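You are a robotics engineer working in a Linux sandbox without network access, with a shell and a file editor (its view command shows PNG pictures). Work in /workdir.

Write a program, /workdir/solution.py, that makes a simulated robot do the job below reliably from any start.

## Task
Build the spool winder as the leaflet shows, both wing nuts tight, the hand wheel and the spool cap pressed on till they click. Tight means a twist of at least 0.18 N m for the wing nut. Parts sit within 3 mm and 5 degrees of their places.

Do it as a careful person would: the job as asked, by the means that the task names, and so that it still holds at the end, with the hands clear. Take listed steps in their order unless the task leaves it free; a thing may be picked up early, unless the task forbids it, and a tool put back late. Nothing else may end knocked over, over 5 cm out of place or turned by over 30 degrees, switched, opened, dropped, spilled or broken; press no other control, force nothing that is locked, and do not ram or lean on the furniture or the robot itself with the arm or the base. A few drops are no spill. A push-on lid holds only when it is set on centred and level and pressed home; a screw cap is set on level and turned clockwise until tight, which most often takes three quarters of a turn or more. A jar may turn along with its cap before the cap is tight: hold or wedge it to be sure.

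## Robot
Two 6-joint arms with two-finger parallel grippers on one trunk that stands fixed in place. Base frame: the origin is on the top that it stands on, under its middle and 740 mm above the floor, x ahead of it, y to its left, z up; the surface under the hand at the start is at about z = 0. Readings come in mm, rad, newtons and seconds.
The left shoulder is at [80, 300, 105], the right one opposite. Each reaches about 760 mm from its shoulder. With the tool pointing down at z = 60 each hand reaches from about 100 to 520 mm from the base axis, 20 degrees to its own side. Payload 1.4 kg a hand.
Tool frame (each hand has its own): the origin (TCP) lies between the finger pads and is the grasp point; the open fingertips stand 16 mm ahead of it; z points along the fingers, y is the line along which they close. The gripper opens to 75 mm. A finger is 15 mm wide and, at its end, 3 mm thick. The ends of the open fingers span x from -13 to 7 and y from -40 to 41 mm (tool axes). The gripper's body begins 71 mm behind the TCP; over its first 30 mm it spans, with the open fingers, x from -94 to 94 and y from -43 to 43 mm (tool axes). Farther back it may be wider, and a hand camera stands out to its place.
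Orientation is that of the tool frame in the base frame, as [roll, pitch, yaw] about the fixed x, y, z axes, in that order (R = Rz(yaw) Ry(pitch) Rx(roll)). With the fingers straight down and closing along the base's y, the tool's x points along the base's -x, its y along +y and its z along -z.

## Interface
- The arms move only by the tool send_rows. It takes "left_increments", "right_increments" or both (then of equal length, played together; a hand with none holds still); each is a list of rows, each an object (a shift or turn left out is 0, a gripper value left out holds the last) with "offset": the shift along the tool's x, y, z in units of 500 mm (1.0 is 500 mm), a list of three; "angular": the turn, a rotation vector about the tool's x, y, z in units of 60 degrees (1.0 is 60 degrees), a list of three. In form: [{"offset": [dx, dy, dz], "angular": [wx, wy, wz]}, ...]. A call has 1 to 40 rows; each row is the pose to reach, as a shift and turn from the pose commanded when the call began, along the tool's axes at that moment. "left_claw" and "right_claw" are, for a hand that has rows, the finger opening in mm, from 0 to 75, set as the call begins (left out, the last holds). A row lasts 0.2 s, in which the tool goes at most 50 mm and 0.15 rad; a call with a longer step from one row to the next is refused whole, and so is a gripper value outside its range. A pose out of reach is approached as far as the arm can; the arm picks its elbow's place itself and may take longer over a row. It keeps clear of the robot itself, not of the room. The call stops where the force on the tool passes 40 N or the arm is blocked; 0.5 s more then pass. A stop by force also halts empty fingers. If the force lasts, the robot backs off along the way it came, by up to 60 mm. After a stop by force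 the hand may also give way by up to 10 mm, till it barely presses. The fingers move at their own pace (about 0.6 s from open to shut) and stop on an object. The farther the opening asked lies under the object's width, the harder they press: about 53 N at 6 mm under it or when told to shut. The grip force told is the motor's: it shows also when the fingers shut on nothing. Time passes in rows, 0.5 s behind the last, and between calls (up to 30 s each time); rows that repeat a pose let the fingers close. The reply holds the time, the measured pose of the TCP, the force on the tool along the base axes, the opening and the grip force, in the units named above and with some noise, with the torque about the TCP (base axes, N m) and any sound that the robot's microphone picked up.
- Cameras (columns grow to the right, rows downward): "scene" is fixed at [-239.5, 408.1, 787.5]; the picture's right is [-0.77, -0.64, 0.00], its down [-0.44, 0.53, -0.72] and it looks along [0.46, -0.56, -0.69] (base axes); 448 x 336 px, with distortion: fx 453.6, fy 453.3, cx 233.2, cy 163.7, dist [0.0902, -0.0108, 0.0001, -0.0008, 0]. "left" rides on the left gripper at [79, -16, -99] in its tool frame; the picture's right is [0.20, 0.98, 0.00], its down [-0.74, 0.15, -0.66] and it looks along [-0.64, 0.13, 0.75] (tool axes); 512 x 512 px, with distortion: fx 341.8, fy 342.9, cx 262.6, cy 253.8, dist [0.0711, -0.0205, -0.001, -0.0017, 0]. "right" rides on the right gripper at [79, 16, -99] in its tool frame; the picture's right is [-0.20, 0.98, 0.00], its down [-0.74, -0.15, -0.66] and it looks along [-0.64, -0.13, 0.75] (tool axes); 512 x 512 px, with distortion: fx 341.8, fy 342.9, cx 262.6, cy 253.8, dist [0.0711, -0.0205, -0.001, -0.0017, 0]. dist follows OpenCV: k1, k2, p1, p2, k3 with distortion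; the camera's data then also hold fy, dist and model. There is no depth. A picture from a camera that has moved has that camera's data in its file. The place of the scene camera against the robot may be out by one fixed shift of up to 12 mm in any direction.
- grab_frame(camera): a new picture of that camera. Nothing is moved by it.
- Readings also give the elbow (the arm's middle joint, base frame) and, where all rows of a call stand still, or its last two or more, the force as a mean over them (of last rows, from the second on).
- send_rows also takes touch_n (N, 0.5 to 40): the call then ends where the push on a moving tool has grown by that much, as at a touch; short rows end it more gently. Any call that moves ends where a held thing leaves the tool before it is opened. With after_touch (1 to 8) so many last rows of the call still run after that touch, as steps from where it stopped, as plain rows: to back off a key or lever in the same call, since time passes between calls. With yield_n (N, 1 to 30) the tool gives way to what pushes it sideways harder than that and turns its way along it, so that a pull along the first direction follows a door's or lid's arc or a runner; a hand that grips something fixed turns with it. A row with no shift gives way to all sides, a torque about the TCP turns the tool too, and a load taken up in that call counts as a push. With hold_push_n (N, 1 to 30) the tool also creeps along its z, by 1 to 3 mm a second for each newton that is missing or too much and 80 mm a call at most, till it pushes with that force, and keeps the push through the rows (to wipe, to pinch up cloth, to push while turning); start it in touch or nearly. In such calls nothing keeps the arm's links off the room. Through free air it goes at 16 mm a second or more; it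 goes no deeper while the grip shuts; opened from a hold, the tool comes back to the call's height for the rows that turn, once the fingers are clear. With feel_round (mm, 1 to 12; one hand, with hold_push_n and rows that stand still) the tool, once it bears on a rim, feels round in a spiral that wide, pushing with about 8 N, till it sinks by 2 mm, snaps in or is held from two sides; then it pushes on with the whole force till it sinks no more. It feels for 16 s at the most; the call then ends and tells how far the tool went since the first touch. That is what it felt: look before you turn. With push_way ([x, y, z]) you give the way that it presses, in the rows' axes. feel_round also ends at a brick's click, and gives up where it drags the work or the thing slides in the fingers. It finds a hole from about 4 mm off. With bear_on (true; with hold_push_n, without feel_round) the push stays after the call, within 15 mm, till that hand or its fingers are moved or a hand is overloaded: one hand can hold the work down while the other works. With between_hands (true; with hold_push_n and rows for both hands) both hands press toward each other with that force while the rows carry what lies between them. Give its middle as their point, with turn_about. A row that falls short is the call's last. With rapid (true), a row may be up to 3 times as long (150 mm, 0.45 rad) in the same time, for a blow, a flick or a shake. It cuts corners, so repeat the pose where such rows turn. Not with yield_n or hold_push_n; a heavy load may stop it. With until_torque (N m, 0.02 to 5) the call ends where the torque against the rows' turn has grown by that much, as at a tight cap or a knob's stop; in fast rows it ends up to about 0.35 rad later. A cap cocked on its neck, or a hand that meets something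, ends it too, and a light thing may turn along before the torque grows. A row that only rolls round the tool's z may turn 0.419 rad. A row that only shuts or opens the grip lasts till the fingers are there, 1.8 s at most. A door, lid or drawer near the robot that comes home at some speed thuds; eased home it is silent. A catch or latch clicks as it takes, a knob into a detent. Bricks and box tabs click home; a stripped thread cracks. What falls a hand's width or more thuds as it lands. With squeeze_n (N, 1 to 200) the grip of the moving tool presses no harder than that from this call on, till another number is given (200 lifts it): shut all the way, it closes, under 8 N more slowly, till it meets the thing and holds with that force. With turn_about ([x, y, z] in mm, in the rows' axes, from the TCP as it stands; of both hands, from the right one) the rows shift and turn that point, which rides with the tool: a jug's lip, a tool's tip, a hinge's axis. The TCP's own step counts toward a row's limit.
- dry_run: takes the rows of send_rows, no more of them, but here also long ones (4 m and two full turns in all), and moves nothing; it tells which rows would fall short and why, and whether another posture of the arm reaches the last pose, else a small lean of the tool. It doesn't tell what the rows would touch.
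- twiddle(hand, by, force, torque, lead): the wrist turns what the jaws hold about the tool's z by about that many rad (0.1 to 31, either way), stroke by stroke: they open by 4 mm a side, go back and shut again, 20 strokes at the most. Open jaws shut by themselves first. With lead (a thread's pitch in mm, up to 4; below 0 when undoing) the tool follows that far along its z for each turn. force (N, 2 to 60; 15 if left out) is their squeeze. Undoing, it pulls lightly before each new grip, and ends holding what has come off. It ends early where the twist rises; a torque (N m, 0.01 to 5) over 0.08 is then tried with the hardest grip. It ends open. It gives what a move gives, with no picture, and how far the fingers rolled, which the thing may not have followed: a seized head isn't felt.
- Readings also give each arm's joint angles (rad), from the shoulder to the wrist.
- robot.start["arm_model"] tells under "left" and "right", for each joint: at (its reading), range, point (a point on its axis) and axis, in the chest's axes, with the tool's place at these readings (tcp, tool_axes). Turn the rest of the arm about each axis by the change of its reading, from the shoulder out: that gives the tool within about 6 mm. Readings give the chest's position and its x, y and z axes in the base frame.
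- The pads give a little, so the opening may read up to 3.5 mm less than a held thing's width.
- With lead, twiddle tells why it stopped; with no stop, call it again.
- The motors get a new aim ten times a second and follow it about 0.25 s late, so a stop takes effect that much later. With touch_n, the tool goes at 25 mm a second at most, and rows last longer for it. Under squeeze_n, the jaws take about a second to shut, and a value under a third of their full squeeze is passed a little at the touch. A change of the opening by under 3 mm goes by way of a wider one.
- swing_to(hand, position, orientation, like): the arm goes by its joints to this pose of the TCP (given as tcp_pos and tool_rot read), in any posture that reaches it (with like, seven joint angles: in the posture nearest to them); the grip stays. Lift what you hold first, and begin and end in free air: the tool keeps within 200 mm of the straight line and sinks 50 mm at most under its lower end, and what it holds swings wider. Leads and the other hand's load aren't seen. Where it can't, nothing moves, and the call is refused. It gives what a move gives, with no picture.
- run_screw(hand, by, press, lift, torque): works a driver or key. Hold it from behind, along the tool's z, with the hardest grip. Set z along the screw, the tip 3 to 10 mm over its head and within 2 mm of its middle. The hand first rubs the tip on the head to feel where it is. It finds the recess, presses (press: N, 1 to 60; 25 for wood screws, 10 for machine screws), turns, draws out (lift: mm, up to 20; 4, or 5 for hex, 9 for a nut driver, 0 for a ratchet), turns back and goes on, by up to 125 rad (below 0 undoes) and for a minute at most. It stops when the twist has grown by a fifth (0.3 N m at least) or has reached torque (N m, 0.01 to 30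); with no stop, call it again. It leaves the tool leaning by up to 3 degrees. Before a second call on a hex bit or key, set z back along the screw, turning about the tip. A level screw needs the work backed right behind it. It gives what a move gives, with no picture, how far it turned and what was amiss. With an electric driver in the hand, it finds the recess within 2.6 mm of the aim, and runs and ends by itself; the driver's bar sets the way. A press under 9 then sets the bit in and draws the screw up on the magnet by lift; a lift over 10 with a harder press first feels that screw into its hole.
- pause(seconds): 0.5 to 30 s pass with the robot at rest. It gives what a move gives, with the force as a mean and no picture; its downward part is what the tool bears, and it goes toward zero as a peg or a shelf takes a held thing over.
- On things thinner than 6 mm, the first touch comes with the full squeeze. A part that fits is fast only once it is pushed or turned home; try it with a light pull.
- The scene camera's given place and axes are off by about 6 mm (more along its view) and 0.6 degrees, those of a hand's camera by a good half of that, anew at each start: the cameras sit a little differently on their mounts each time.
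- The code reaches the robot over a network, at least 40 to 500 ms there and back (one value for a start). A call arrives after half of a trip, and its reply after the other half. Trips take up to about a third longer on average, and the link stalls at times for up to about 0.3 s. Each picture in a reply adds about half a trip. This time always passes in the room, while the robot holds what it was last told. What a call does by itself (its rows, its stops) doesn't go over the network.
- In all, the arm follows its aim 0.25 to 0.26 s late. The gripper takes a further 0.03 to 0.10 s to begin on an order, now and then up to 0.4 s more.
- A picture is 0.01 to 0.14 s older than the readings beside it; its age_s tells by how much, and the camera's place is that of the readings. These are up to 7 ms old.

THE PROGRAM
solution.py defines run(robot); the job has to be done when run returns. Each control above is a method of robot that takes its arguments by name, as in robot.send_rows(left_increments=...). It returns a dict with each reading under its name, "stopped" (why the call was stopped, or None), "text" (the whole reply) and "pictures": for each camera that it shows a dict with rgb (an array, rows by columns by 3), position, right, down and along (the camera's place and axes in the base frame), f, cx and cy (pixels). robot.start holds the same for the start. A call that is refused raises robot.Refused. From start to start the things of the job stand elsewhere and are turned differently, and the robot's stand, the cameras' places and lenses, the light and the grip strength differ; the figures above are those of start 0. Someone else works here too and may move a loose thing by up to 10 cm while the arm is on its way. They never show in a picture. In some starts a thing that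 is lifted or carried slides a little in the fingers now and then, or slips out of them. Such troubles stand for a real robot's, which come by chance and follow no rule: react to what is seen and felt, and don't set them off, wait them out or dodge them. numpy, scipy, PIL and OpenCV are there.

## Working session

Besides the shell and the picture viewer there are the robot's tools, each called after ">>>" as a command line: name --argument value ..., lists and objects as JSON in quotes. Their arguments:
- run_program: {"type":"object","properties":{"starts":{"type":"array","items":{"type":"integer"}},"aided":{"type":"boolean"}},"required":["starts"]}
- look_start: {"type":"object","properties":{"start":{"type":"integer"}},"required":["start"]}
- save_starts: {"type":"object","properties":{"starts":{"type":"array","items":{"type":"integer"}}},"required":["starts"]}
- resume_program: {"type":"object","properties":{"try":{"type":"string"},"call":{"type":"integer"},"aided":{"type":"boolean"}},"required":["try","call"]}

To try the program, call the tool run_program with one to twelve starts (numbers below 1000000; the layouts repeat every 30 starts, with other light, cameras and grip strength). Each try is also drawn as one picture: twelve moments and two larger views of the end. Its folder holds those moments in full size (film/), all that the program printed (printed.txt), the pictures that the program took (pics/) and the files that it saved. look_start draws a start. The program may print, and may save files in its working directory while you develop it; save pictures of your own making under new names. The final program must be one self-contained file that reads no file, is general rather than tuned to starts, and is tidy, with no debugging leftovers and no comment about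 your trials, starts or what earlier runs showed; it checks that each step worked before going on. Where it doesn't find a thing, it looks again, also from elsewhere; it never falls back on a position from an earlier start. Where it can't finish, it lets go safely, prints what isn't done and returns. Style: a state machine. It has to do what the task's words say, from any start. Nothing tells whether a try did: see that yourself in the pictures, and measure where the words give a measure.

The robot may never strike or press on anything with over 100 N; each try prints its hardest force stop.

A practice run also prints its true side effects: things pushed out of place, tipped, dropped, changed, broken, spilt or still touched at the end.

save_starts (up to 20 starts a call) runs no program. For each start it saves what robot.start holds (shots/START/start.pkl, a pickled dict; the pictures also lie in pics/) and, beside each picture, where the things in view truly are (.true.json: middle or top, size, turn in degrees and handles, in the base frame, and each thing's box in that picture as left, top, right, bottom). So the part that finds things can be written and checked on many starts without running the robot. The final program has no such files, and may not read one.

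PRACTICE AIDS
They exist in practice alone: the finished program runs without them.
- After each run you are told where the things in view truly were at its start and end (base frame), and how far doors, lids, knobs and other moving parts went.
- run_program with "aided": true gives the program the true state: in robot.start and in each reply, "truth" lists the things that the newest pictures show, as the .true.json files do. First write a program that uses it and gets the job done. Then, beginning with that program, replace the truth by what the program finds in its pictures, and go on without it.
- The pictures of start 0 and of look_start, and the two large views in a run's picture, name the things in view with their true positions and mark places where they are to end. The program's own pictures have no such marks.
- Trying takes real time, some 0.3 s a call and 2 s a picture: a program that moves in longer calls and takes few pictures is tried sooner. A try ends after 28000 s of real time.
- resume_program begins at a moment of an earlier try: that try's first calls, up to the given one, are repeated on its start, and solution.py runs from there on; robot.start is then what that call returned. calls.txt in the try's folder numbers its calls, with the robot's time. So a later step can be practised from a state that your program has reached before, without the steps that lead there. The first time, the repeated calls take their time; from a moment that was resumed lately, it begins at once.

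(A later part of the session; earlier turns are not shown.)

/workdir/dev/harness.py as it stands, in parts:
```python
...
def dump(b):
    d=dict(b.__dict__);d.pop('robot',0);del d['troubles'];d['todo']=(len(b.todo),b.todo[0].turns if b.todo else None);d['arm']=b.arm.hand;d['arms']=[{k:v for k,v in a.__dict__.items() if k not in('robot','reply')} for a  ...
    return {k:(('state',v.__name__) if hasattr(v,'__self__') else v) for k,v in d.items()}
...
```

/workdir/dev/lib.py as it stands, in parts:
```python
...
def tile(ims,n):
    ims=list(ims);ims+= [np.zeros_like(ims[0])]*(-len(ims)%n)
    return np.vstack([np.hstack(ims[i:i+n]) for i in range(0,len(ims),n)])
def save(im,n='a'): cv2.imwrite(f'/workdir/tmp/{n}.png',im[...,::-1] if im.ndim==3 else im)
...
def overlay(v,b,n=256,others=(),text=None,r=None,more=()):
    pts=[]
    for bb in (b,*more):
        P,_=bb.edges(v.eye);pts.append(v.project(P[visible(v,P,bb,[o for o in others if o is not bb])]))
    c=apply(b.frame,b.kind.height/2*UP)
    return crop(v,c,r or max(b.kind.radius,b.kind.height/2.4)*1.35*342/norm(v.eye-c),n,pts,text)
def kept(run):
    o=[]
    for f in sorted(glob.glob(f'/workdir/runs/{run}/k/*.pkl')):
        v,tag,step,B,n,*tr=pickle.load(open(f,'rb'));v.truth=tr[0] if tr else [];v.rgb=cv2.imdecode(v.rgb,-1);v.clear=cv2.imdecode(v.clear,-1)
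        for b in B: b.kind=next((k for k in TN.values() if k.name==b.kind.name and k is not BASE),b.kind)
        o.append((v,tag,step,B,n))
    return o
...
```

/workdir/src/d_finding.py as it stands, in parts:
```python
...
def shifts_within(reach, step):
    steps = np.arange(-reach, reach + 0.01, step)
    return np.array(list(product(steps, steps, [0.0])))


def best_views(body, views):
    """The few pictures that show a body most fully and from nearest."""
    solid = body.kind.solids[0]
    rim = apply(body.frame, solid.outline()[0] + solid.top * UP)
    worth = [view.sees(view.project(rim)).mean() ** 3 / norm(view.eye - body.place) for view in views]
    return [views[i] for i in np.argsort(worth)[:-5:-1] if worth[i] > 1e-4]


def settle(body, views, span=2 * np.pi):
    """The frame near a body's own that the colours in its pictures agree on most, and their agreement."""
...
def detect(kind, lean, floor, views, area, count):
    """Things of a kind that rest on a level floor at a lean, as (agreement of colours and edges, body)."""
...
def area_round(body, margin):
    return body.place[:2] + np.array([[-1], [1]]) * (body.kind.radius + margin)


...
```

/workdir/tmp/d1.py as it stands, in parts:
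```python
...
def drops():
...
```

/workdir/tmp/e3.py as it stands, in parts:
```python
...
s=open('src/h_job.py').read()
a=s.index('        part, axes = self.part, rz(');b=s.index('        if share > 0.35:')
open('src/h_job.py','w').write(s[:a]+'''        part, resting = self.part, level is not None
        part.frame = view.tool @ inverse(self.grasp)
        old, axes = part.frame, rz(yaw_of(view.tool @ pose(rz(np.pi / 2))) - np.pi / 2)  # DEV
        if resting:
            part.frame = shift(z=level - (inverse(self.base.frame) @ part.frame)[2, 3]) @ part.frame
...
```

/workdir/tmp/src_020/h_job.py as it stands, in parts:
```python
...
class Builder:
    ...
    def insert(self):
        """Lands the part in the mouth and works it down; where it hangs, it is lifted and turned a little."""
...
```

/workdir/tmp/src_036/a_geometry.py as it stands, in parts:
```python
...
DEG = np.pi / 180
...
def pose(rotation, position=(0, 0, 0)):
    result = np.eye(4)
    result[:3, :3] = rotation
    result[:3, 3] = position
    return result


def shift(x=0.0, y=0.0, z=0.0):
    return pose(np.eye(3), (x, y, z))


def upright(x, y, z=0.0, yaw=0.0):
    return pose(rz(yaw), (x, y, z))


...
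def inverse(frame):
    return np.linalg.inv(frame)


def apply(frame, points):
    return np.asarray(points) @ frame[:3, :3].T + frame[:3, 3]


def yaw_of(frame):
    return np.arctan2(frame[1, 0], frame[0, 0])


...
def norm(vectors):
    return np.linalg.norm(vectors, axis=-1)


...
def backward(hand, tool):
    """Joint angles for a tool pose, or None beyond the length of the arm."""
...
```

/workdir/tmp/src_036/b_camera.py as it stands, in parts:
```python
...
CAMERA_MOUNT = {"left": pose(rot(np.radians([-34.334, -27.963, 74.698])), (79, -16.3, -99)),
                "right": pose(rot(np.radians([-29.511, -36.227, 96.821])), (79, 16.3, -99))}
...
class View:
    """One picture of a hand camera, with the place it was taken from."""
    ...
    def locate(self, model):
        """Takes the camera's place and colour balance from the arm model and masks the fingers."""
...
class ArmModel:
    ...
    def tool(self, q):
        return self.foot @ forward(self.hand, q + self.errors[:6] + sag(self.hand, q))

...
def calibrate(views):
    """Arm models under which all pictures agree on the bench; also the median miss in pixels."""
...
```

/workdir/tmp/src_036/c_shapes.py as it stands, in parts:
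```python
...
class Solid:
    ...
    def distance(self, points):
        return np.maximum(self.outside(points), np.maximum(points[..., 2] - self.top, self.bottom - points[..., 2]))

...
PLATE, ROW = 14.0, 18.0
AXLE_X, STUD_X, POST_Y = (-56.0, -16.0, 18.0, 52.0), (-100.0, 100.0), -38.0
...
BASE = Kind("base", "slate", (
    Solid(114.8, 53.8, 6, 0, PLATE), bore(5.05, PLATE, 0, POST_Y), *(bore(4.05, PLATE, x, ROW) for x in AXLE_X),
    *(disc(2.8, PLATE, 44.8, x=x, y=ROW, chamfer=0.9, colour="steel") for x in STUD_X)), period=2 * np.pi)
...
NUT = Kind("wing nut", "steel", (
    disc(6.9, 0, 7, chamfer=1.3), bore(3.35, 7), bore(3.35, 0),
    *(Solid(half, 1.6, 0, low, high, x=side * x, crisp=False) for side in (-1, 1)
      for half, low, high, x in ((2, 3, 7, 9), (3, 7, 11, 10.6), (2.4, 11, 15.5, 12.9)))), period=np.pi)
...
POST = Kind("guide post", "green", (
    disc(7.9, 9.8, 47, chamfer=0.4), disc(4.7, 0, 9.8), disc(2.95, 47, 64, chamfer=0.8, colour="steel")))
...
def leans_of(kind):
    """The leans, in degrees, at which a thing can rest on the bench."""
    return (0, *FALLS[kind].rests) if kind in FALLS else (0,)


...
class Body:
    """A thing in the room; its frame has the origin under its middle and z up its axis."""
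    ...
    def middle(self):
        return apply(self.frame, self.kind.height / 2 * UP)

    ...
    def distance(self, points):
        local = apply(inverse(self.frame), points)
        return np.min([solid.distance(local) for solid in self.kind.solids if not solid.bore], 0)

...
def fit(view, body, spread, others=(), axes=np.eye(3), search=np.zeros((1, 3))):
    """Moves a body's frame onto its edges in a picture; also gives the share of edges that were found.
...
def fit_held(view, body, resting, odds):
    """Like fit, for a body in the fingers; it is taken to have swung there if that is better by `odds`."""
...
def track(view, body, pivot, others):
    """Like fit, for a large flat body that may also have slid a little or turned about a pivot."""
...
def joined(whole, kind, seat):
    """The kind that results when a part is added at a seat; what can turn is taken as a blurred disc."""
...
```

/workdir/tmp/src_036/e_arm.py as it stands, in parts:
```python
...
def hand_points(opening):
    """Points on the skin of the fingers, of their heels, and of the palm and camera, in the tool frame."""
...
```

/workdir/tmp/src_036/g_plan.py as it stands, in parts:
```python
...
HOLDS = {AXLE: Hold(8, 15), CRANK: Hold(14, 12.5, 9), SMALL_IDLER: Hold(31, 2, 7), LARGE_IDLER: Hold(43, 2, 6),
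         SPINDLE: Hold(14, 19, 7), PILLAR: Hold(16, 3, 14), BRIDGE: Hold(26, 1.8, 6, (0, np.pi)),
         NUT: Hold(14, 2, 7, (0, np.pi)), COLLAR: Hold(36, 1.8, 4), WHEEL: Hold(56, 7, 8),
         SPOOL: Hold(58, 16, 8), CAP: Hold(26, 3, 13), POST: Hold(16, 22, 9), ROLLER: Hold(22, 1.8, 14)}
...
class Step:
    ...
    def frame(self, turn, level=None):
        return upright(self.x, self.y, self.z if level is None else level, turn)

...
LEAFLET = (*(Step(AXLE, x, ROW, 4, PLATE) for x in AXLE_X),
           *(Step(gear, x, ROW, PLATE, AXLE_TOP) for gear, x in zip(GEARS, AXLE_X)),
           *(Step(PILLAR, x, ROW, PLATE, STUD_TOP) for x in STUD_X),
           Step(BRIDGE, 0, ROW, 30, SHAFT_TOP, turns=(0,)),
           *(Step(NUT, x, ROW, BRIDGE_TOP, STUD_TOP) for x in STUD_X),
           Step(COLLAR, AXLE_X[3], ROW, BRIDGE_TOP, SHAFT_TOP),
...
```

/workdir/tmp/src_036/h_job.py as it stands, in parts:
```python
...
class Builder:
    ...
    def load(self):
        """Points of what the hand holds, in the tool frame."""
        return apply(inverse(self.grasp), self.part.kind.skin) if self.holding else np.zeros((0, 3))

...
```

```bash
cd /workdir; ls runs/037_start10027 | head; ls runs/037_start10027/pics | wc -l; ls runs/037_start10027/pics | tail -3; ls runs/037_start10027/film; tail -5 runs/037_start10027/calls.txt | cut -c1-400; cat runs/037_start10027/pics/$(ls runs/037_start10027/pics | grep json | tail -1) | tr -d ' \n' | cut -c1-700
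```

```text
calls.txt
film
film.png
pics
printed.txt
solution.py
430
992_right.png
995_right.json
995_right.png
00_0s.png
01_45s.png
02_111s.png
03_179s.png
04_250s.png
05_386s.png
06_538s.png
07_802s.png
08_943s.png
09_1164s.png
10_1362s.png
11_1649s.png
1079 1640.0 s send_rows
1080 1641.2 s send_rows
1081 1642.8 s send_rows
1082 1642.9 s grab_frame
1083 1648.9 s send_rows
{"position":[100.4,-226.6,155.5],"right":[-0.9581,-0.2864,0.0098],"down":[-0.2043,0.707,0.677],"along":[-0.2008,0.6466,-0.7359],"f":341.8,"cx":262.6,"cy":253.8,"fy":342.9,"dist":[0.0711,-0.0205,-0.001,-0.0017,0],"model":"radial","age_s":0.03}
```

```bash
cd /workdir; cat > dev/last.py <<'EOF'
import sys,glob,cv2,numpy as np
ims=[]
for d in sorted(glob.glob(f'runs/{sys.argv[1]}_start*'),key=lambda d:int(d.split('start')[1])):
    f=max(glob.glob(d+'/pics/*t.png'),key=lambda f:int(f.split('/')[-1].split('_')[0]))
    im=cv2.resize(cv2.imread(f)[:400][::-1,::-1],(384,300),interpolation=cv2.INTER_AREA);cv2.putText(im,d.split('start')[1],(4,16),0,.55,(0,255,255),2);ims.append(im)
ims+=[ims[0]*0]*(-len(ims)%4)
cv2.imwrite('tmp/a.png',np.vstack([np.hstack(ims[i:i+4]) for i in range(0,len(ims),4)]))
EOF
python3 dev/last.py 037
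```

```text
(no output)
```

View /workdir/tmp/a.png

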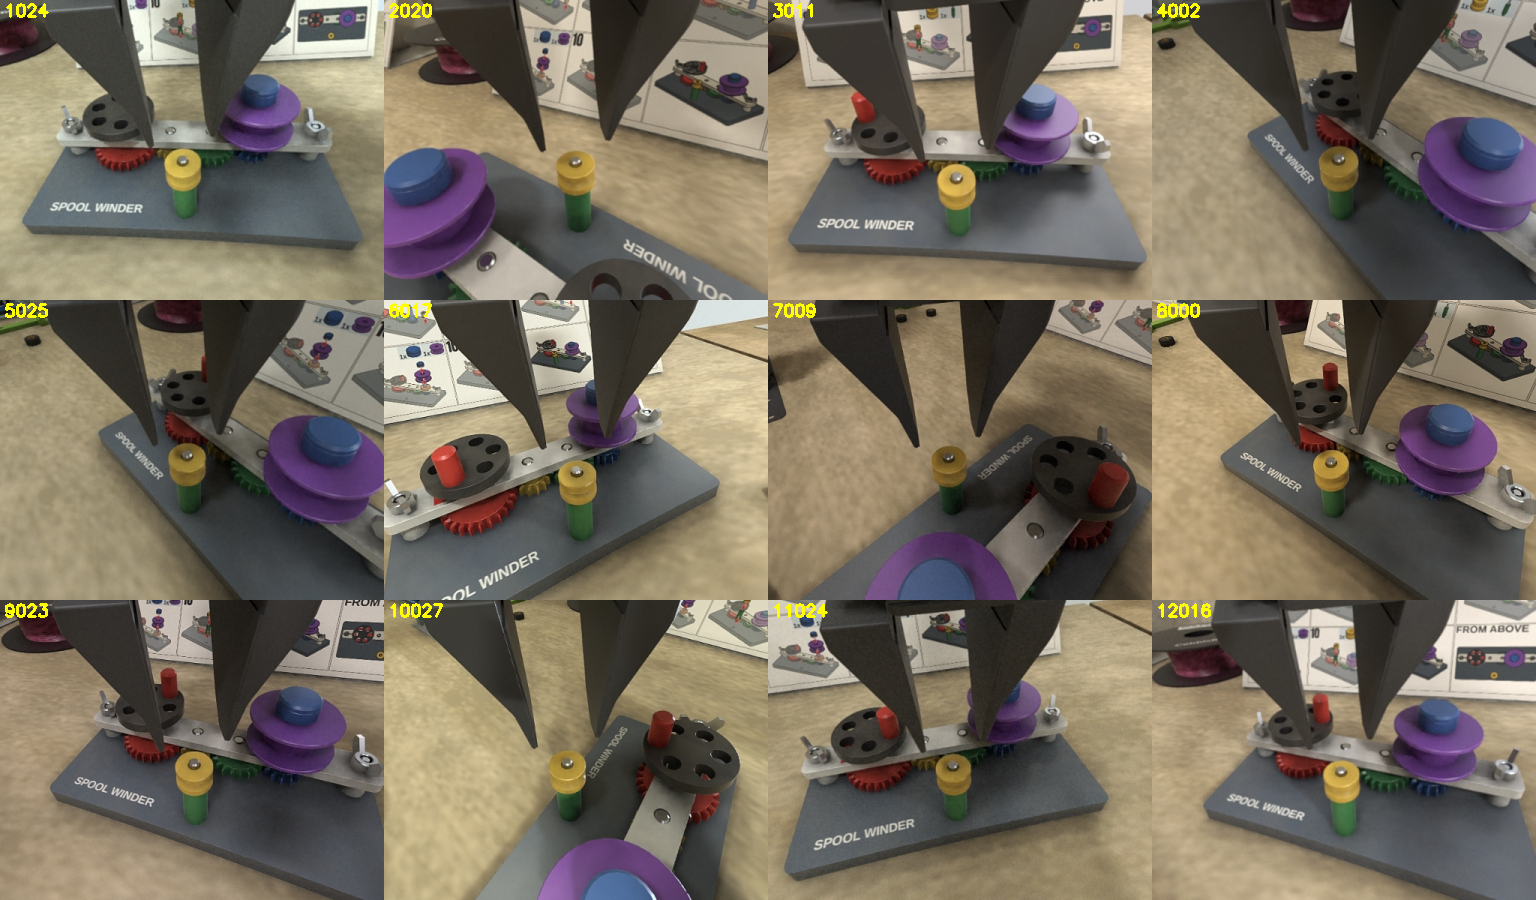

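```bash
cd /workdir; cat > dev/picl.py <<'EOF'
import sys,glob,json,numpy as np
d='runs/'+sys.argv[1];o=[]
for f in sorted(glob.glob(d+'/pics/*t.json'),key=lambda f:int(f.split('/')[-1].split('_')[0])):
    j=json.load(open(f));n,h=f.split('/')[-1][:-5].split('_');p=np.array(j['position'])+128*np.array(j['along'])
    if int(sys.argv[2])<=int(n)<=int(sys.argv[3]): o.append('%s%s(%d,%d,%d)'%(n,h[0],*p))
print(' '.join(o))
EOF
python3 dev/picl.py 037_start9023 340 1105
```

```text
341r(343,-127,66) 351r(342,-127,66) 356r(108,-56,65) 361r(326,-323,77) 363r(325,-323,66) 365r(327,-323,66) 367r(326,-323,66) 378r(326,-323,65) 382r(439,-239,59) 387r(333,-223,104) 389r(333,-223,93) 392r(333,-223,93) 403r(332,-223,82) 407r(451,-61,59) 413r(342,-127,78) 415r(343,-128,68) 417r(342,-126,68) 420r(341,-126,62) 423r(345,-129,62) 430r(347,-128,86) 432r(346,-128,63) 437r(337,-128,60) 444r(339,-127,60) 450r(337,-128,60) 455r(338,-127,59) 462r(338,-129,59) 467r(337,-129,57) 474r(336,-129,57) 480r(337,-129,58) 486r(337,-128,57) 491r(336,-130,56) 497r(337,-129,55) 520r(338,-127,56) 530r(340,-126,55) 533r(341,-126,55) 535r(341,-126,55) 537r(341,-126,55) 540r(342,-126,55) 543r(342,-127,55) 545r(342,-127,55) 547r(343,-128,55) 549r(343,-128,55) 551r(343,-128,55) 555r(342,-128,89) 559r(428,109,63) 563r(432,117,60) 576l(431,136,60) 582l(431,136,115) 586l(261,184,244) 590l(335,199,157) 594l(214,229,158) 599r(334,-24,176) 605r(422,96,62) 611r(422,96,138) 616l(336,199,157) 620l(288,135,161) 624l(213,229,157) 630r(335,-24,175) 635l(337,577,178) 639l(441,401,175) 643l(440,198,176) 647l(338,23,177) 651l(262,183,244) 655l(207,554,157) 660l(336,400,156) 664l(339,302,161) 668l(207,44,157) 672l(119,141,158) 676l(209,199,148) 680l(214,372,158) 684l(210,400,147) 688l(119,458,158) 693l(-11,480,158) 698r(335,-578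,174) 702r(436,-403,175) 706r(436,-200,175) 710r(259,-185,242) 714r(205,-555,154) 718r(335,-401,154) 722r(338,-304,159) 726r(335,-200,154) 730r(286,-135,159) 735r(205,-46,154) 739r(116,-142,156) 743r(206,-201,145) 747r(211,-230,155) 751r(210,-372,154) 755r(207,-400,146) 759r(115,-460,155) 763r(-14,-481,153) 766r(-14,-482,152) 771l(336,199,157) 775l(289,136,161) 779l(214,228,158) 784r(335,-24,173) 790l(429,115,62) 796l(406,-34,26) 804r(397,-54,59) 809r(323,-324,76) 811r(323,-323,65) 813r(325,-324,65) 815r(325,-323,65) 818r(324,-323,61) 821r(326,-329,61) 827r(325,-328,86) 830r(324,-328,62) 836r(321,-326,63) 841r(321,-325,62) 846r(321,-325,61) 851r(322,-325,61) 856r(321,-325,60) 862r(321,-325,59) 868r(322,-326,59) 874r(321,-324,59) 879r(321,-326,58) 884r(321,-325,57) 890r(321,-324,58) 912r(322,-325,57) 922r(324,-326,56) 925r(325,-326,56) 927r(324,-327,56) 929r(324,-327,56) 931r(324,-327,56) 933r(325,-327,56) 935r(325,-327,56) 939r(325,-326,90) 943r(182,-462,61) 952r(327,-277,103) 954r(326,-278,92) 956r(328,-278,92) 958r(327,-278,92) 960r(327,-278,92) 970r(326,-278,89) 974r(339,-171,109) 978r(420,-481,65) 983r(337,-172,85) 985r(336,-171,73) 987r(339,-171,73) 989r(338,-171,74) 991r(338,-171,73) 998r(337,-171,95) 1002r(171,-374,74) 1011r(330,-277,118) 1013r(331,-278,107) 1015r(332,-279,107) 1017r(332,-278,107) 1026r(331,-279,112) 1030r(511,-504,58) 1035r(329,-279,113) 1037r(329,-278,102) 1045r(330,-278,126) 1050r(154,-275,91) 1059r(271,-222,63) 1061r(273,-222,54) 1063r(273,-222,53) 1066r(273,-222,53) 1068r(273,-221,53) 1070r(273,-221,53) 1072r(273,-221,53) 1076r(272,-222,53) 1081r(272,-219,66) 1083r(273,-219,63) 1085r(273,-219,63) 1087r(273,-219,63) 1089r(273,-219,63) 1091r(273,-219,63) 1093r(273,-219,62) 1097r(273,-220,62) 1102r(273,-221,77) 1104r(274,-221,65)
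```

```bash
cd /workdir; python3 dev/picl.py 037_start9023 1105 1400; cat > dev/pv.py <<'EOF'
import sys,glob,cv2,numpy as np
ims=[];d='runs/'+sys.argv[1];r=int(sys.argv[2])
for n in sys.argv[3:]:
    f=glob.glob(f'{d}/pics/{int(n):03d}_*t.png')[0]
    im=cv2.resize(cv2.imread(f)[max(215-r,0):215+r,262-r:262+r][::-1,::-1],(300,300),interpolation=cv2.INTER_CUBIC);cv2.putText(im,n,(4,16),0,.55,(0,255,255),2);ims.append(im)
ims+=[ims[0]*0]*(-len(ims)%5)
cv2.imwrite('tmp/a.png',np.vstack([np.hstack(ims[i:i+5]) for i in range(0,len(ims),5)]))
EOF
python3 dev/pv.py 037_start9023 120 559 563 576 582 605 790 796 804 1050 1059 1072 1076 1081 1093 1097
```

```text
1107r(273,-221,62) 1112r(274,-219,75) 1114r(274,-220,65) 1116r(274,-220,65) 1118r(273,-220,65) 1120r(273,-220,65) 1122r(274,-220,65) 1125r(274,-221,62) 1131r(191,-105,64) 1138r(195,-103,91) 1143r(277,-221,65) 1145r(276,-222,54) 1147r(276,-222,54) 1154r(276,-223,76) 1158r(357,-413,61) 1163r(278,-221,101) 1165r(277,-222,89) 1173r(276,-222,103)
```

View /workdir/tmp/a.png

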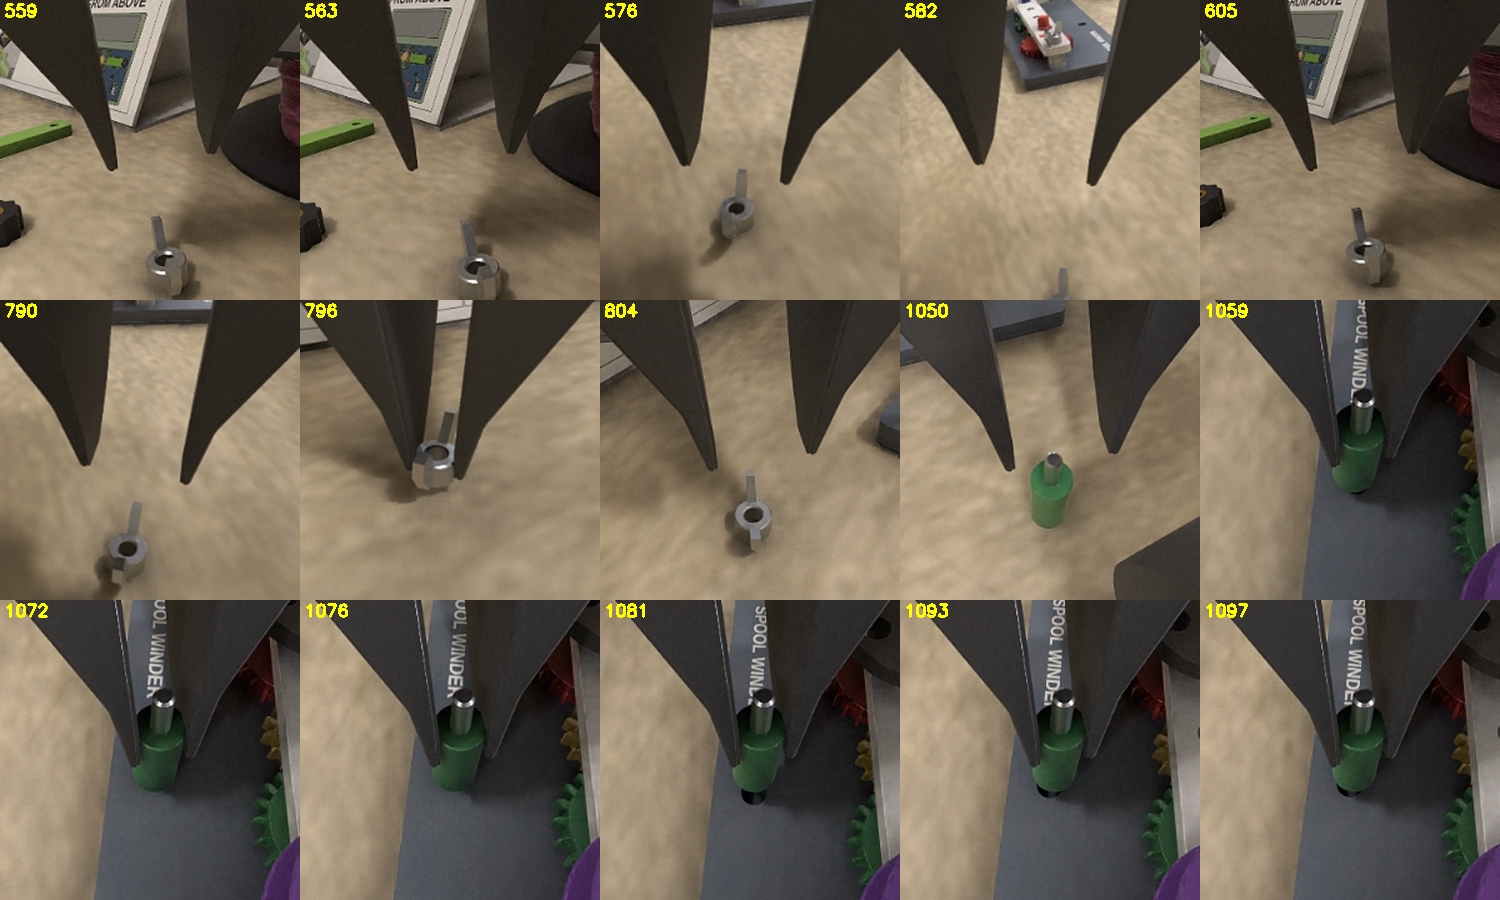

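```bash
cd /workdir; sed -n 75,300p src/b_camera.py
```

```text
        """The balanced picture in linear light, in which blur does not shift edges."""
        return self.colours() ** 2

    def colours(self):
        """The picture, balanced so that white is about (1, 1, 1)."""
        return self.rgb * self.gain


def edge_profiles(image, pixels, normals, reach):
    """Contrast along each normal, at every half pixel from just beyond -reach to just beyond reach."""
    along = normals[:, None, ::-1] * (1, -1)
    scan = pixels[:, None] + np.arange(-reach - 1, reach + 1.01, 0.5)[:, None] * normals[:, None]
    profile = sample(image, np.array([scan - along, scan, scan + along])).mean(0)
    return norm((profile[:, 2:] - profile[:, :-2]) / (profile.mean(1, keepdims=True) + 0.03))


def find_edges(image, pixels, normals, reach):
    """Offset along each normal of the strongest nearby step in the image, and its contrast."""
    slope = edge_profiles(image, pixels, normals, reach)
    steps = np.arange(-reach, reach + 0.01, 0.5)
    peaks = slope[:, 1:-1] * (slope[:, 1:-1] >= np.maximum(slope[:, :-2], slope[:, 2:]))
    best = np.argmax(peaks * (1 - 0.4 * (steps / reach) ** 2), 1)
    before, peak, after = (slope[np.arange(len(best)), best + i] for i in range(3))
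    fraction = np.clip(0.5 * (before - after) / np.minimum(before - 2 * peak + after, -1e-6), -1, 1)
    return steps[best] + 0.5 * fraction, peaks[np.arange(len(best)), best]


def edge_normals(view, points, tangents):
    pixels = view.project(points)
    return pixels, unit(view.project(points + 0.05 * tangents) - pixels)[:, ::-1] * (-1, 1)


# ---------------------------------------------------------------- self-calibration

# Spread of the unknowns of one arm: joint offsets, camera mount, foot of the arm.
MODEL_SPREAD = np.array([0.04] * 6 + [2.4, 2.4, 4.5, 0.004, 0.004, 0.004] + [12, 3, 3, 0.02, 0.02, 1e-6])
PLAY_SPREAD = np.array([2.3, 0.7, 0.7, 2.0, 1.5, 1.5]) * 1e-3


class ArmModel:
    """Maps motor angles to where the tool and its camera really are, and back."""

    def __init__(self, hand, errors=np.zeros(len(MODEL_SPREAD)), gain=None):
        self.hand, self.errors, self.gain = hand, errors, gain
        self.camera_mount = CAMERA_MOUNT[hand] @ twist(errors[6:12])
        self.foot = shift(*ROOT[hand]) @ twist(errors[12:]) @ shift(*-ROOT[hand])

    def tool(self, q):
        return self.foot @ forward(self.hand, q + self.errors[:6] + sag(self.hand, q))

    def camera(self, q):
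        return self.tool(q) @ self.camera_mount

    def joints(self, tool):
        q = backward(self.hand, inverse(self.foot) @ tool)
        return None if q is None else q - self.errors[:6] - sag(self.hand, q - self.errors[:6])


def bench_gain(views):
    """Channel gains that give the bench, which fills most pictures, its usual colour."""
    pixels = np.concatenate([view.rgb[:200:4, ::4].reshape(-1, 3) for view in views]) + 1.0
    wood = pixels[pixels[:, 0] > 1.15 * pixels[:, 2]]
    return (BENCH_COLOUR / np.median(wood, 0)).astype(np.float32)


def finger_evidence(views):
    """Normal equations for the camera mount, from the outline of the open fingers."""
    view = views[0]
    image = np.mean([v.rgb for v in views], 0, dtype=np.float32)
    points, tangents = [], []
    for side, (start, end, count) in product((1, -1), FINGER_EDGES):
        start, end = (np.array([start, end]) + (0, view.opening / 2, 0)) * (1, side, 1)
        points.extend(start + (end - start) * (i + 0.5) / count for i in range(count))
        tangents.extend([unit(end - start)] * count)

    def seen_as(errors):
        return view.camera @ inverse(CAMERA_MOUNT[view.hand] @ twist(errors))

    errors = np.zeros(6)
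    for reach in (32, 24, 12, 5, 3, 2):
        frame = seen_as(errors)
        pixels, normals = edge_normals(view, apply(frame, points), tangents @ frame[:3, :3].T)
        offset, _ = find_edges(image, pixels, normals, reach)
        slopes = np.array([((view.project(apply(seen_as(errors + 1e-5 * e), points)) - pixels) * normals).sum(1)
                           for e in np.eye(6)]) / 1e-5
        weight = 1 / (1 + (4 * offset / reach) ** 2) / 0.6 ** 2
        matrix, vector = (slopes * weight) @ slopes.T, slopes @ (weight * (offset + errors @ slopes))
        errors = np.linalg.solve(matrix + np.diag(MODEL_SPREAD[6:12] ** -2), vector)
    return matrix, vector


def grain_features(view):
    """Keypoints of the wood grain: places on the bench, camera rays and descriptors."""
    half = 260
    corner = view.eye[:2] + 200 * view.camera[:2, 2] - half
    coarse = np.arange(1.5, 2 * half, 4)
    ground = np.dstack(np.meshgrid(corner[0] + coarse, corner[1] + coarse, 0.0))
    size = (2 * half, 2 * half)
    pixels = cv2.resize(view.project(ground).astype(np.float32), size)
    near = cv2.resize(norm(ground - view.eye), size) < 2 * view.eye[2]
    colours = view.colours()
    tint = -np.diff(np.log(cv2.GaussianBlur(colours, (0, 0), 1.2) / BENCH_COLOUR + 0.02), axis=2)
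    wood = sample(view.clear * (norm(tint) < 0.14), pixels, cv2.INTER_NEAREST) * near
    wood = cv2.erode(wood, np.ones((5, 5), np.uint8))
    grey = np.log(sample(colours.mean(2), pixels) + 0.02) * wood
    mean = cv2.GaussianBlur(grey, (0, 0), 8) / (cv2.GaussianBlur(wood.astype(np.float32), (0, 0), 8) + 1e-4)
    grain = np.clip(128 + 1200 * (grey - mean) * wood, 0, 255).astype(np.uint8)
    inner = cv2.erode(wood, np.ones((11, 11), np.uint8))
    x, y, width, height = cv2.boundingRect(wood)
    if min(width, height) < 30:
        return None
    detector = cv2.SIFT_create(1000, sigma=2.0, enable_precise_upscale=True)
    keys, descriptors = detector.detectAndCompute(grain[y:y + height, x:x + width], inner[y:y + height, x:x + width])
    if len(keys) < 20:
        return None
    places = corner + (x, y) + np.array([key.pt for key in keys])
    return places, apply(inverse(view.camera), np.c_[places, np.zeros(len(places))]), descriptors


def grain_matches(first, second):
    """Pairs of camera rays that meet the same spot of the bench."""
    (places_a, rays_a, looks_a), (places_b, rays_b, looks_b) = first, second
    if norm(places_a.mean(0) - places_b.mean(0)) > 380:
        return None
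    a, b = places_a.astype(np.float32), places_b.astype(np.float32)
    near = (a * a).sum(1)[:, None] + (b * b).sum(1) - 2 * a @ b.T < 110 ** 2
    unlike = 2 * 512 ** 2 - 2 * (looks_a @ looks_b.T) * near
    rows, partner = np.arange(len(a)), unlike.argmin(1)
    best = unlike[rows, partner]
    unlike[rows, partner] = np.inf
    good = np.flatnonzero((best < 0.6 * unlike.min(1)) & (best < 1e5))
    if len(good) < 12:
        return None
    mapping, agree = cv2.findHomography(a[good], b[partner[good]], cv2.RANSAC, 1.5, maxIters=300)
    if mapping is None or agree.sum() < 12:
        return None
    good = good[agree.ravel() > 0]
    good = good[np.linspace(0, len(good) - 1, min(len(good), 25)).astype(int)]
    return rays_a[good], rays_b[partner[good]]


def transfer_error(camera_a, camera_b, rays_a, rays_b):
    """Miss, in camera b, of the bench spots that camera a sees, and its slope by both camera poses."""
    rays = rays_a @ camera_a[:3, :3].T
    reach = -rays * (camera_a[2, 3] / rays[:, 2:])
    slide = np.dstack([np.broadcast_to(np.eye(2), (len(rays), 2, 2)), -rays[:, :2] / rays[:, 2:]])
    spot_slope = np.dstack([slide, np.cross(reach[:, None], slide)])
    sight = camera_a[:3, 3] + reach - camera_b[:3, 3]
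    local = sight @ camera_b[:3, :3]
    seen = local[:, :2] / local[:, 2:]
    lens = (camera_b[:3, :2].T - seen[:, :, None] * camera_b[:3, 2]) / local[:, 2, None, None]
    slope = np.dstack([lens[:, :, :2] @ spot_slope, -lens, -np.cross(sight[:, None], lens)])
    return (seen - rays_b[:, :2] / rays_b[:, 2:]).ravel(), slope.reshape(-1, 12)


def model_slope(model, place, q):
    """Shift and turn of a place on the arm for a unit of each unknown."""
    frame, columns = place(model, q), []
    for nudge in 1e-6 * np.eye(len(model.errors)):
        moved = place(ArmModel(model.hand, model.errors + nudge), q)
        turn = moved[:3, :3] @ frame[:3, :3].T
        columns.append(np.r_[moved[:3, 3] - frame[:3, 3], turn[2, 1], turn[0, 2], turn[1, 0]])
    return np.array(columns).T / 1e-6


def home_evidence(hand):
    """Normal equations which say that straight ahead of its foot the tool is where it is read."""
    model, home = ArmModel(hand), pose(DOWN, ROOT[hand] + (330, 0, 100))
    q = backward(hand, home)
    slope = model_slope(model, ArmModel.tool, q)[:2]
    return slope.T @ slope, slope.T @ (home - model.tool(q))[:2, 3]


def calibrate(views):
    """Arm models under which all pictures agree on the bench; also the median miss in pixels."""
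    size = len(MODEL_SPREAD)
    span = {hand: slice(i * size, (i + 1) * size) for i, hand in enumerate(SIDE)}
    play = [slice(2 * size + 6 * i, 2 * size + 6 * i + 6) for i in range(len(views))]
    prior = np.diag(np.r_[MODEL_SPREAD, MODEL_SPREAD, np.tile(PLAY_SPREAD, len(views))] ** -2)
    pull, gains = np.zeros(len(prior)), {}
    for hand in SIDE:
        own = [view for view in views if view.hand == hand]
        gains[hand] = bench_gain(own)
        own[0].locate(ArmModel(hand))
        mount = slice(span[hand].start + 6, span[hand].start + 12)
        for part, (matrix, vector) in ((mount, finger_evidence(own)), (span[hand], home_evidence(hand))):
            prior[part, part] += matrix
            pull[part] += vector

    def models_for(unknowns):
        return {hand: ArmModel(hand, unknowns[span[hand]], gains[hand]) for hand in SIDE}

    unknowns = np.linalg.solve(prior, pull)
    models = models_for(unknowns)
    features = [grain_features(view.locate(models[view.hand])) for view in views]
    pairs = {(i, j): grain_matches(features[i], features[j])
             for i in range(len(views)) for j in range(i) if features[i] and features[j]}
    pairs = {key: rays for key, rays in pairs.items() if rays}
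    focal, slopes, misses = views[0].focal[0], np.zeros((len(views), 6, len(prior))), []
    for tolerance in (20, 7, 2.5, 1.0, 0.7, 0.7):
        cameras = [models[view.hand].camera(view.q + unknowns[play[i]]) for i, view in enumerate(views)]
        if tolerance > 5:
            for i, view in enumerate(views):
                slopes[i, :, span[view.hand]] = model_slope(models[view.hand], ArmModel.camera, view.q)
                slopes[i, :, play[i]] = slopes[i, :, span[view.hand]][:, :6]
        matrix, vector, misses = prior.copy(), pull - prior @ unknowns, [np.inf]
        for (i, j), (rays_i, rays_j) in pairs.items():
            there, slope_there = transfer_error(cameras[i], cameras[j], rays_i, rays_j)
            back, slope_back = transfer_error(cameras[j], cameras[i], rays_j, rays_i)
            miss = focal * np.r_[there, back]
            slope = focal * np.vstack([slope_there, np.roll(slope_back, 6, 1)])
            weight = 4 / (1 + (miss / tolerance) ** 2)
            chain = np.vstack([slopes[i], slopes[j]])
            matrix += chain.T @ ((slope.T * weight) @ slope) @ chain
            vector -= chain.T @ (slope.T @ (weight * miss))
            misses.extend(np.abs(miss))
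        unknowns = unknowns + np.linalg.solve(matrix, vector)
        models = models_for(unknowns)
    for i, view in enumerate(views):
        view.q = view.q + unknowns[play[i]]
        view.locate(models[view.hand])
    return models, np.median(misses)
```

```bash
cd /workdir; cat > dev/rebuild.py <<'EOF'
import sys;sys.path.insert(0,'/workdir/dev')
from lib import *
import json
def pic(run,n,opening=75.):
    f=glob.glob(f'/workdir/runs/{run}/pics/{n:03d}_*t.json')[0];j=json.load(open(f));hand=f[:-5].split('_')[-1]
    j['rgb']=cv2.imread(f[:-4]+'png')[...,::-1].copy();U,_,Vt=np.linalg.svd(np.array([j['right'],j['down'],j['along']]).T)
    return View(j,hand,backward(hand,pose(U@Vt,j['position'])@inverse(CAMERA_MOUNT[hand])),opening)
def resurvey(run):
    if not os.path.exists(f'/workdir/tmp/{run}.pkl'):
        V=[pic(run,n) for n in sorted(int(f.split('/')[-1].split('_')[0]) for f in glob.glob(f'/workdir/runs/{run}/pics/*t.json'))if 0<n<76]
        M,miss=calibrate(V);print('miss',miss,len(V));pickle.dump((V,M),open(f'/workdir/tmp/{run}.pkl','wb'))
    return pickle.load(open(f'/workdir/tmp/{run}.pkl','rb'))
EOF
cat > tmp/n1.py <<'EOF'
import sys;sys.path.insert(0,'dev')
from rebuild import *
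run='037_start9023';V,M=resurvey(run)
def L(n,o): v=pic(run,n,o);return v.locate(M[v.hand])
T=Body(NUT,upright(431,116,0,-119*DEG))
print([(round(s,2),b.place,yaw_of(b.frame)/DEG) for s,b in detect(NUT,0,0,V,area_round(T,50),3)])
ims=[]
for n in (559,563,576,605,790):
    v=L(n,28)
    s=settle(T,[v],60*DEG);f=fit(v,Body(NUT,s[0]),(3,3,0,0,0,.05),search=shifts_within(5,.5))
    print(n,'tcp',v.tool[:3,3],'tilt %.0f'%np.degrees(np.arcsin(-v.tool[2,0])),'settle',s[0][:2,3],round(yaw_of(s[0])/DEG),round(s[1],2),'fit',f[0][:2,3],round(f[1],2))
    ims.append(overlay(v,T,200,more=[Body(NUT,f[0])],text=str(n)))
for ns in ((582,586,590,594,599),(611,616,620,624,630),(766,771,775,779,784)):
    W=[L(n,75) for n in ns]
    for lean in leans_of(NUT): print(ns[0],lean,[(round(float(s),2),b.middle[:2]) for s,b in detect(NUT,lean,0,W,area_round(T,50),3)])
ims+=[overlay(L(n,75),T,200,text=str(n)) for n in (582,586,590,594,599)]
save(tile(ims,5))
EOF
python3 tmp/n1.py
```

```text
miss 0.2458574195431281 31
[(np.float64(0.53), array([433.15, 115.65,   0.  ]), np.float64(59.99999999999999)), (np.float64(0.15), array([402.15, 185.65,   0.  ]), np.float64(112.99999999999999))]
559 tcp [429.61 109.96  58.98] tilt 33 settle [435. 122.] -119 0.68 fit [436.09 122.68] 0.52
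563 tcp [433.25 118.48  56.07] tilt 33 settle [436. 122.] -119 0.73 fit [437.28 122.68] 0.52
576 tcp [431.58 129.35  59.73] tilt 18 settle [427. 108.] -112 0.49 fit [427.85 105.69] 0.65
605 tcp [423.01  97.53  58.33] tilt 33 settle [431. 113.] -119 0.65 fit [426.58 107.63] 0.56
790 tcp [428.99 107.49  59.02] tilt 18 settle [429. 108.] -112 0.43 fit [428.81 105.68] 0.75
582 0 [(0.6, array([428.15, 105.65]))]
582 90 [(0.35, array([430.65, 102.15])), (0.28, array([428.65, 110.65]))]
582 123 [(0.4, array([430.15, 103.65]))]
611 0 [(0.48, array([429.15, 105.65]))]
611 90 [(0.4, array([434.15, 103.65]))]
611 123 [(0.51, array([431.15, 102.65]))]
766 0 [(0.49, array([429.65, 105.65]))]
766 90 [(0.42, array([434.15, 103.65]))]
766 123 [(0.61, array([431.65, 103.65]))]
```

View /workdir/tmp/a.png

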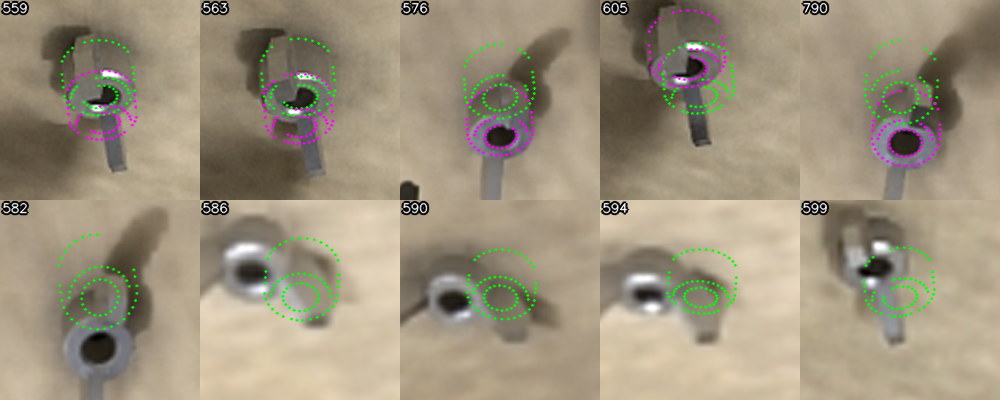

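```bash
cd /workdir; cat > tmp/n2.py <<'EOF'
import sys;sys.path.insert(0,'dev');sys.path.insert(0,'tmp')
from rebuild import *
import d1
run='037_start9023';V,M=resurvey(run)
def L(n,o): v=pic(run,n,o);return v.locate(M[v.hand])
sets=[('up',[L(n,75) for n in ns],np.array((428.,106))) for ns in ((582,586,590,594,599),(611,616,620,624,630),(766,771,775,779,784))]
K=kept('036_start68');sets.append(('up68',[k[0] for k in K if k[1]=='search'],np.array((386.,142))))
sets+=[(t['tilt'],W,np.array(t['centre'][:2])) for s,k,p0,W,B,t in d1.drops() if k.name=='wing nut' and t]
for name,W,c in sets:
    o=''
    for lean in leans_of(NUT):
        H=[h for h in detect(NUT,lean,0,W,c+[[-50],[50]],3) if norm(h[1].middle[:2]-c)<15]
        if H:
            s,b=max(H,key=lambda h:h[0]);o+=' | %d: %.2f col %.2f '%(lean,s,settle(b,W,.5)[1])+str(np.array([fit(v,b,(3,3,0,0,0,.05),search=shifts_within(2,.5))[1] for v in best_views(b,W)]))
    print(name,o)
base=Body(BASE,upright(316,-225,0,-96*DEG))
for s in LEAFLET[:-2]: base.kind=joined(base.kind,s.kind,s.frame(0))
ims=[]
for n in (1059,1072,1076,1081,1097,1143):
    v=L(n,14.4);base.frame,sh=track(v,base,apply(base.frame,(0,POST_Y,0)),[])
    tilt=np.arcsin(-v.tool[2,0]);g=HOLDS[POST].tool(0,10*DEG);p=Body(POST,v.tool@inverse(g))
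    f,s=fit_held(v,p,False,.3);B=inverse(base.frame@shift(0,POST_Y,PLATE))
    print(n,'tilt %.0f'%(tilt/DEG),'base',base.place,round(sh,2),'nominal',apply(B,p.place),'fit',apply(B,f[:3,3]),round(s,2))
    ims.append(overlay(v,p,300,more=[Body(POST,f),base],text=str(n),r=70))
save(tile(ims,3))
EOF
python3 tmp/n2.py
```

```text
up  | 0: 0.60 col 0.66 [0.77 0.75 0.75 0.73] | 90: 0.35 col 0.47 [0.52 0.65 0.62 0.45] | 123: 0.40 col 0.54 [0.4  0.77 0.61 0.66]
up  | 0: 0.47 col 0.58 [0.68 0.61 0.7  0.65] | 90: 0.40 col 0.51 [0.57 0.7  0.54 0.67] | 123: 0.54 col 0.58 [0.91 0.63 0.43 0.75]
up  | 0: 0.52 col 0.61 [0.69 0.69 0.79 0.72] | 90: 0.40 col 0.53 [0.64 0.54 0.65 0.62] | 123: 0.57 col 0.60 [0.89 0.7  0.57 0.65]
up68  | 0: 0.73 col 0.77 [0.82 0.75 0.74] | 90: 0.34 col 0.42 [0.6  0.72 0.5 ] | 123: 0.39 col 0.52 [0.66 0.54 0.59]
90  | 0: 0.31 col 0.36 [0.67 0.75] | 90: 0.38 col 0.52 [0.63 0.5 ] | 123: 0.33 col 0.44 [0.59 0.56]
123  | 0: 0.33 col 0.41 [0.59 0.7  0.68 0.83] | 90: 0.30 col 0.38 [0.49 0.75 0.71 0.62] | 123: 0.48 col 0.49 [0.73 1.   0.97 0.9 ]
90  | 0: 0.31 col 0.45 [0.52 0.52 0.65] | 90: 0.67 col 0.76 [0.74 0.75 0.63] | 123: 0.30 col 0.50 [0.46 0.45 0.65]
90  | 0: 0.38 col 0.54 [0.54] | 90: 0.50 col 0.74 [0.53] | 123: 0.46 col 0.67 [0.51]
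0  | 0: 0.77 col 0.81 [0.79 0.82 0.73 0.52] | 90: 0.32 col 0.44 [0.59 0.54 0.63 0.77] | 123: 0.40 col 0.55 [0.58 0.58 0.46 0.53]
0  | 0: 0.69 col 0.79 [0.77 0.67 0.76] | 90: 0.25 col 0.44 [0.45 0.4  0.54] | 123: 0.39 col 0.62 [0.48 0.51 0.72]
1059 tilt -10 base [ 315.1  -225.64   -0.14] 0.6 nominal [11.16  1.88 14.31] fit [ 9.25  1.12 14.26] 0.34
1072 tilt -10 base [ 315.82 -225.05   -0.19] 0.59 nominal [11.15  3.68  4.31] fit [13.93  4.43  4.33] 0.35
1076 tilt -10 base [ 315.7  -225.73   -0.19] 0.6 nominal [11.12  3.68  4.11] fit [13.93  4.57  4.2 ] 0.38
1081 tilt -10 base [ 315.   -225.91   -0.02] 0.6 nominal [ 7.87  2.66 17.3 ] fit [ 6.05  1.97 17.44] 0.38
1097 tilt -10 base [ 315.25 -225.4    -0.33] 0.6 nominal [ 9.47  4.55 13.9 ] fit [ 7.56  4.03 13.92] 0.48
1143 tilt 10 base [ 315.81 -226.05    0.09] 0.66 nominal [-0.47 -0.49 11.28] fit [-1.93  2.36 11.95] 0.83
```

View /workdir/tmp/a.png

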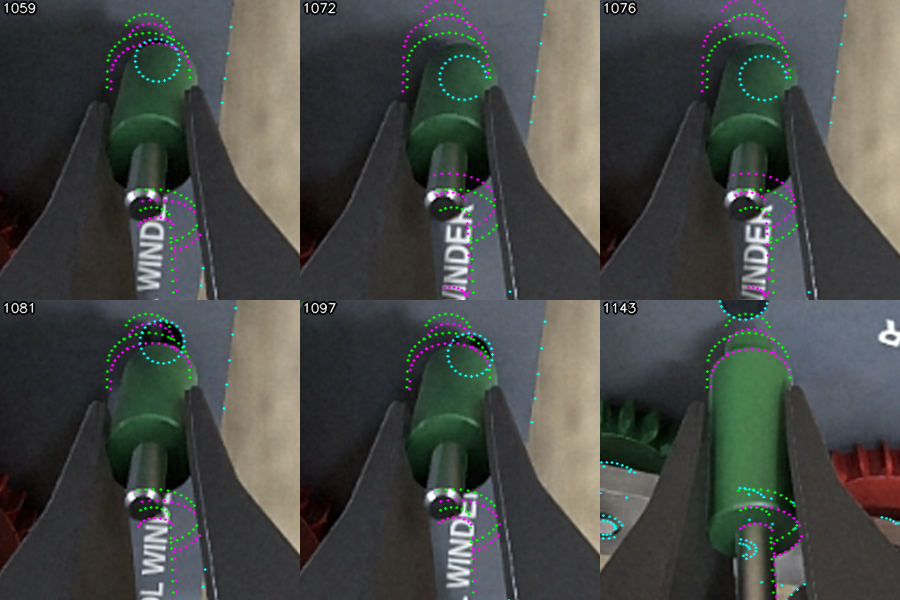

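```bash
cd /workdir; cat > tmp/n3.py <<'EOF'
import sys;sys.path.insert(0,'dev');sys.path.insert(0,'tmp')
from rebuild import *
run='037_start9023';V,M=resurvey(run)
def L(n,o): v=pic(run,n,o);return v.locate(M[v.hand])
base=Body(BASE,upright(316,-225,0,-96*DEG))
for s in LEAFLET[:-2]: base.kind=joined(base.kind,s.kind,s.frame(0))
ims=[]
for n in (1059,1061,1063,1066,1072,1076,1081,1083,1093,1097,1102,1104,1107,1112,1114,1125,1131):
    v=L(n,14.4);base.frame,sh=track(v,base,apply(base.frame,(0,POST_Y,0)),[])
    tilt=np.arcsin(-v.tool[2,0]);g=HOLDS[POST].tool(0,-10*DEG);p=Body(POST,v.tool@inverse(g))
    f,s=fit_held(v,p,False,.3);f2,s2=fit_held(v,p,False,-1);B=inverse(base.frame@shift(0,POST_Y,PLATE))
    cl=[base.distance(apply(v.tool,P)).min() for P in hand_points(16)]
    print(n,'nominal',apply(B,p.place),'fit',apply(B,f[:3,3]),round(s,2),'swung',apply(B,f2[:3,3]),round(s2,2),'clear',np.array(cl))
    if n in (1059,1076,1097): ims.append(overlay(v,p,300,more=[Body(POST,f),base],text=str(n),r=70))
    if n in (1076,1097): print(apply(inverse(base.frame)@v.tool,hand_points(16)[1][[0,6,7,13]]))
ims+=[cv2.resize(L(n,14.4).rgb,(300,300)) for n in (1059,1131,1154)]
save(tile(ims,3))
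EOF
python3 tmp/n3.py
```

```text
1059 nominal [ 0.8  -0.86 12.41] fit [ 3.82 -0.41 12.37] 0.45 swung [ 3.51 -0.04 11.97] 0.45 clear [22.28 43.67 45.72]
1061 nominal [0.72 0.85 3.46] fit [4.95 1.89 3.46] 0.6 swung [5.55 1.89 1.44] 0.61 clear [18.19 42.1  38.48]
1063 nominal [0.9  0.89 2.54] fit [4.31 1.41 2.52] 0.52 swung [ 3.44  1.34 -2.67] 0.57 clear [17.52 41.48 37.66]
1066 nominal [0.72 0.92 2.4 ] fit [4.08 1.53 2.4 ] 0.45 swung [7.91 2.74 2.91] 0.57 clear [17.45 41.47 37.66]
1072 nominal [0.69 0.94 2.51] fit [3.79 1.47 2.43] 0.48 swung [ 5.58  2.15 -0.38] 0.49 clear [17.56 41.43 37.59]
1076 nominal [0.73 0.92 2.25] fit [3.85 1.62 2.23] 0.56 swung [7.82 2.74 2.82] 0.54 clear [18.39 42.43 38.41]
[[ -89.57  -44.03   92.7 ]
 [ -80.17  -78.78   92.15]
 [-100.99  -47.09   90.63]
 [ -91.59  -81.84   90.09]]
1081 nominal [-2.51 -0.06 15.4 ] fit [ 0.55  0.52 15.38] 0.47 swung [ 0.03  0.39 12.86] 0.51 clear [22.97 46.71 48.64]
1083 nominal [-2.03  1.35 11.99] fit [ 1.71  2.15 11.92] 0.45 swung [ 5.2   3.18 12.46] 0.6 clear [20.52 43.49 45.51]
1093 nominal [-1.34  1.8  11.97] fit [ 1.69  2.2  11.96] 0.46 swung [ 5.92  3.67 11.3 ] 0.58 clear [20.44 43.04 45.4 ]
1097 nominal [-0.76  1.7  12.08] fit [ 2.45  2.31 12.02] 0.34 swung [1.59 1.98 7.11] 0.55 clear [20.63 43.21 45.69]
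[[ -91.47  -43.55  102.01]
 [ -82.1   -78.3   101.35]
 [-102.88  -46.59   99.87]
 [ -93.51  -81.34   99.21]]
1102 nominal [-0.92  0.89 25.87] fit [ 2.02  1.37 25.87] 0.48 swung [ 4.03  1.99 24.16] 0.56 clear [24.77 55.61 56.97]
1104 nominal [-0.95  2.04 14.29] fit [ 2.04  2.45 14.19] 0.46 swung [-8.1   0.04 13.46] 0.57 clear [21.55 45.8  47.69]
1107 nominal [-0.04  1.63 11.68] fit [ 2.92  2.14 11.71] 0.34 swung [ 7.09  3.42 11.55] 0.6 clear [20.85 43.93 46.21]
1112 nominal [-1.66  1.74 24.15] fit [ 1.55  2.34 24.03] 0.47 swung [ 5.6   3.6  25.25] 0.53 clear [23.73 53.5  54.97]
1114 nominal [-1.96  2.71 14.11] fit [ 0.95  3.21 14.04] 0.36 swung [-9.06  0.65 13.5 ] 0.56 clear [20.95 44.32 46.79]
1125 nominal [-0.22  2.2  11.97] fit [ 3.59  3.09 11.97] 0.44 swung [2.17 2.31 7.35] 0.59 clear [20.37 42.77 45.45]
1131 nominal [-112.53  -90.32   11.94] fit [-110.25  -87.82   11.94] 0.46 swung [-113.79  -92.23    7.88] 0.43 clear [ 62.23 151.84  86.21]
```

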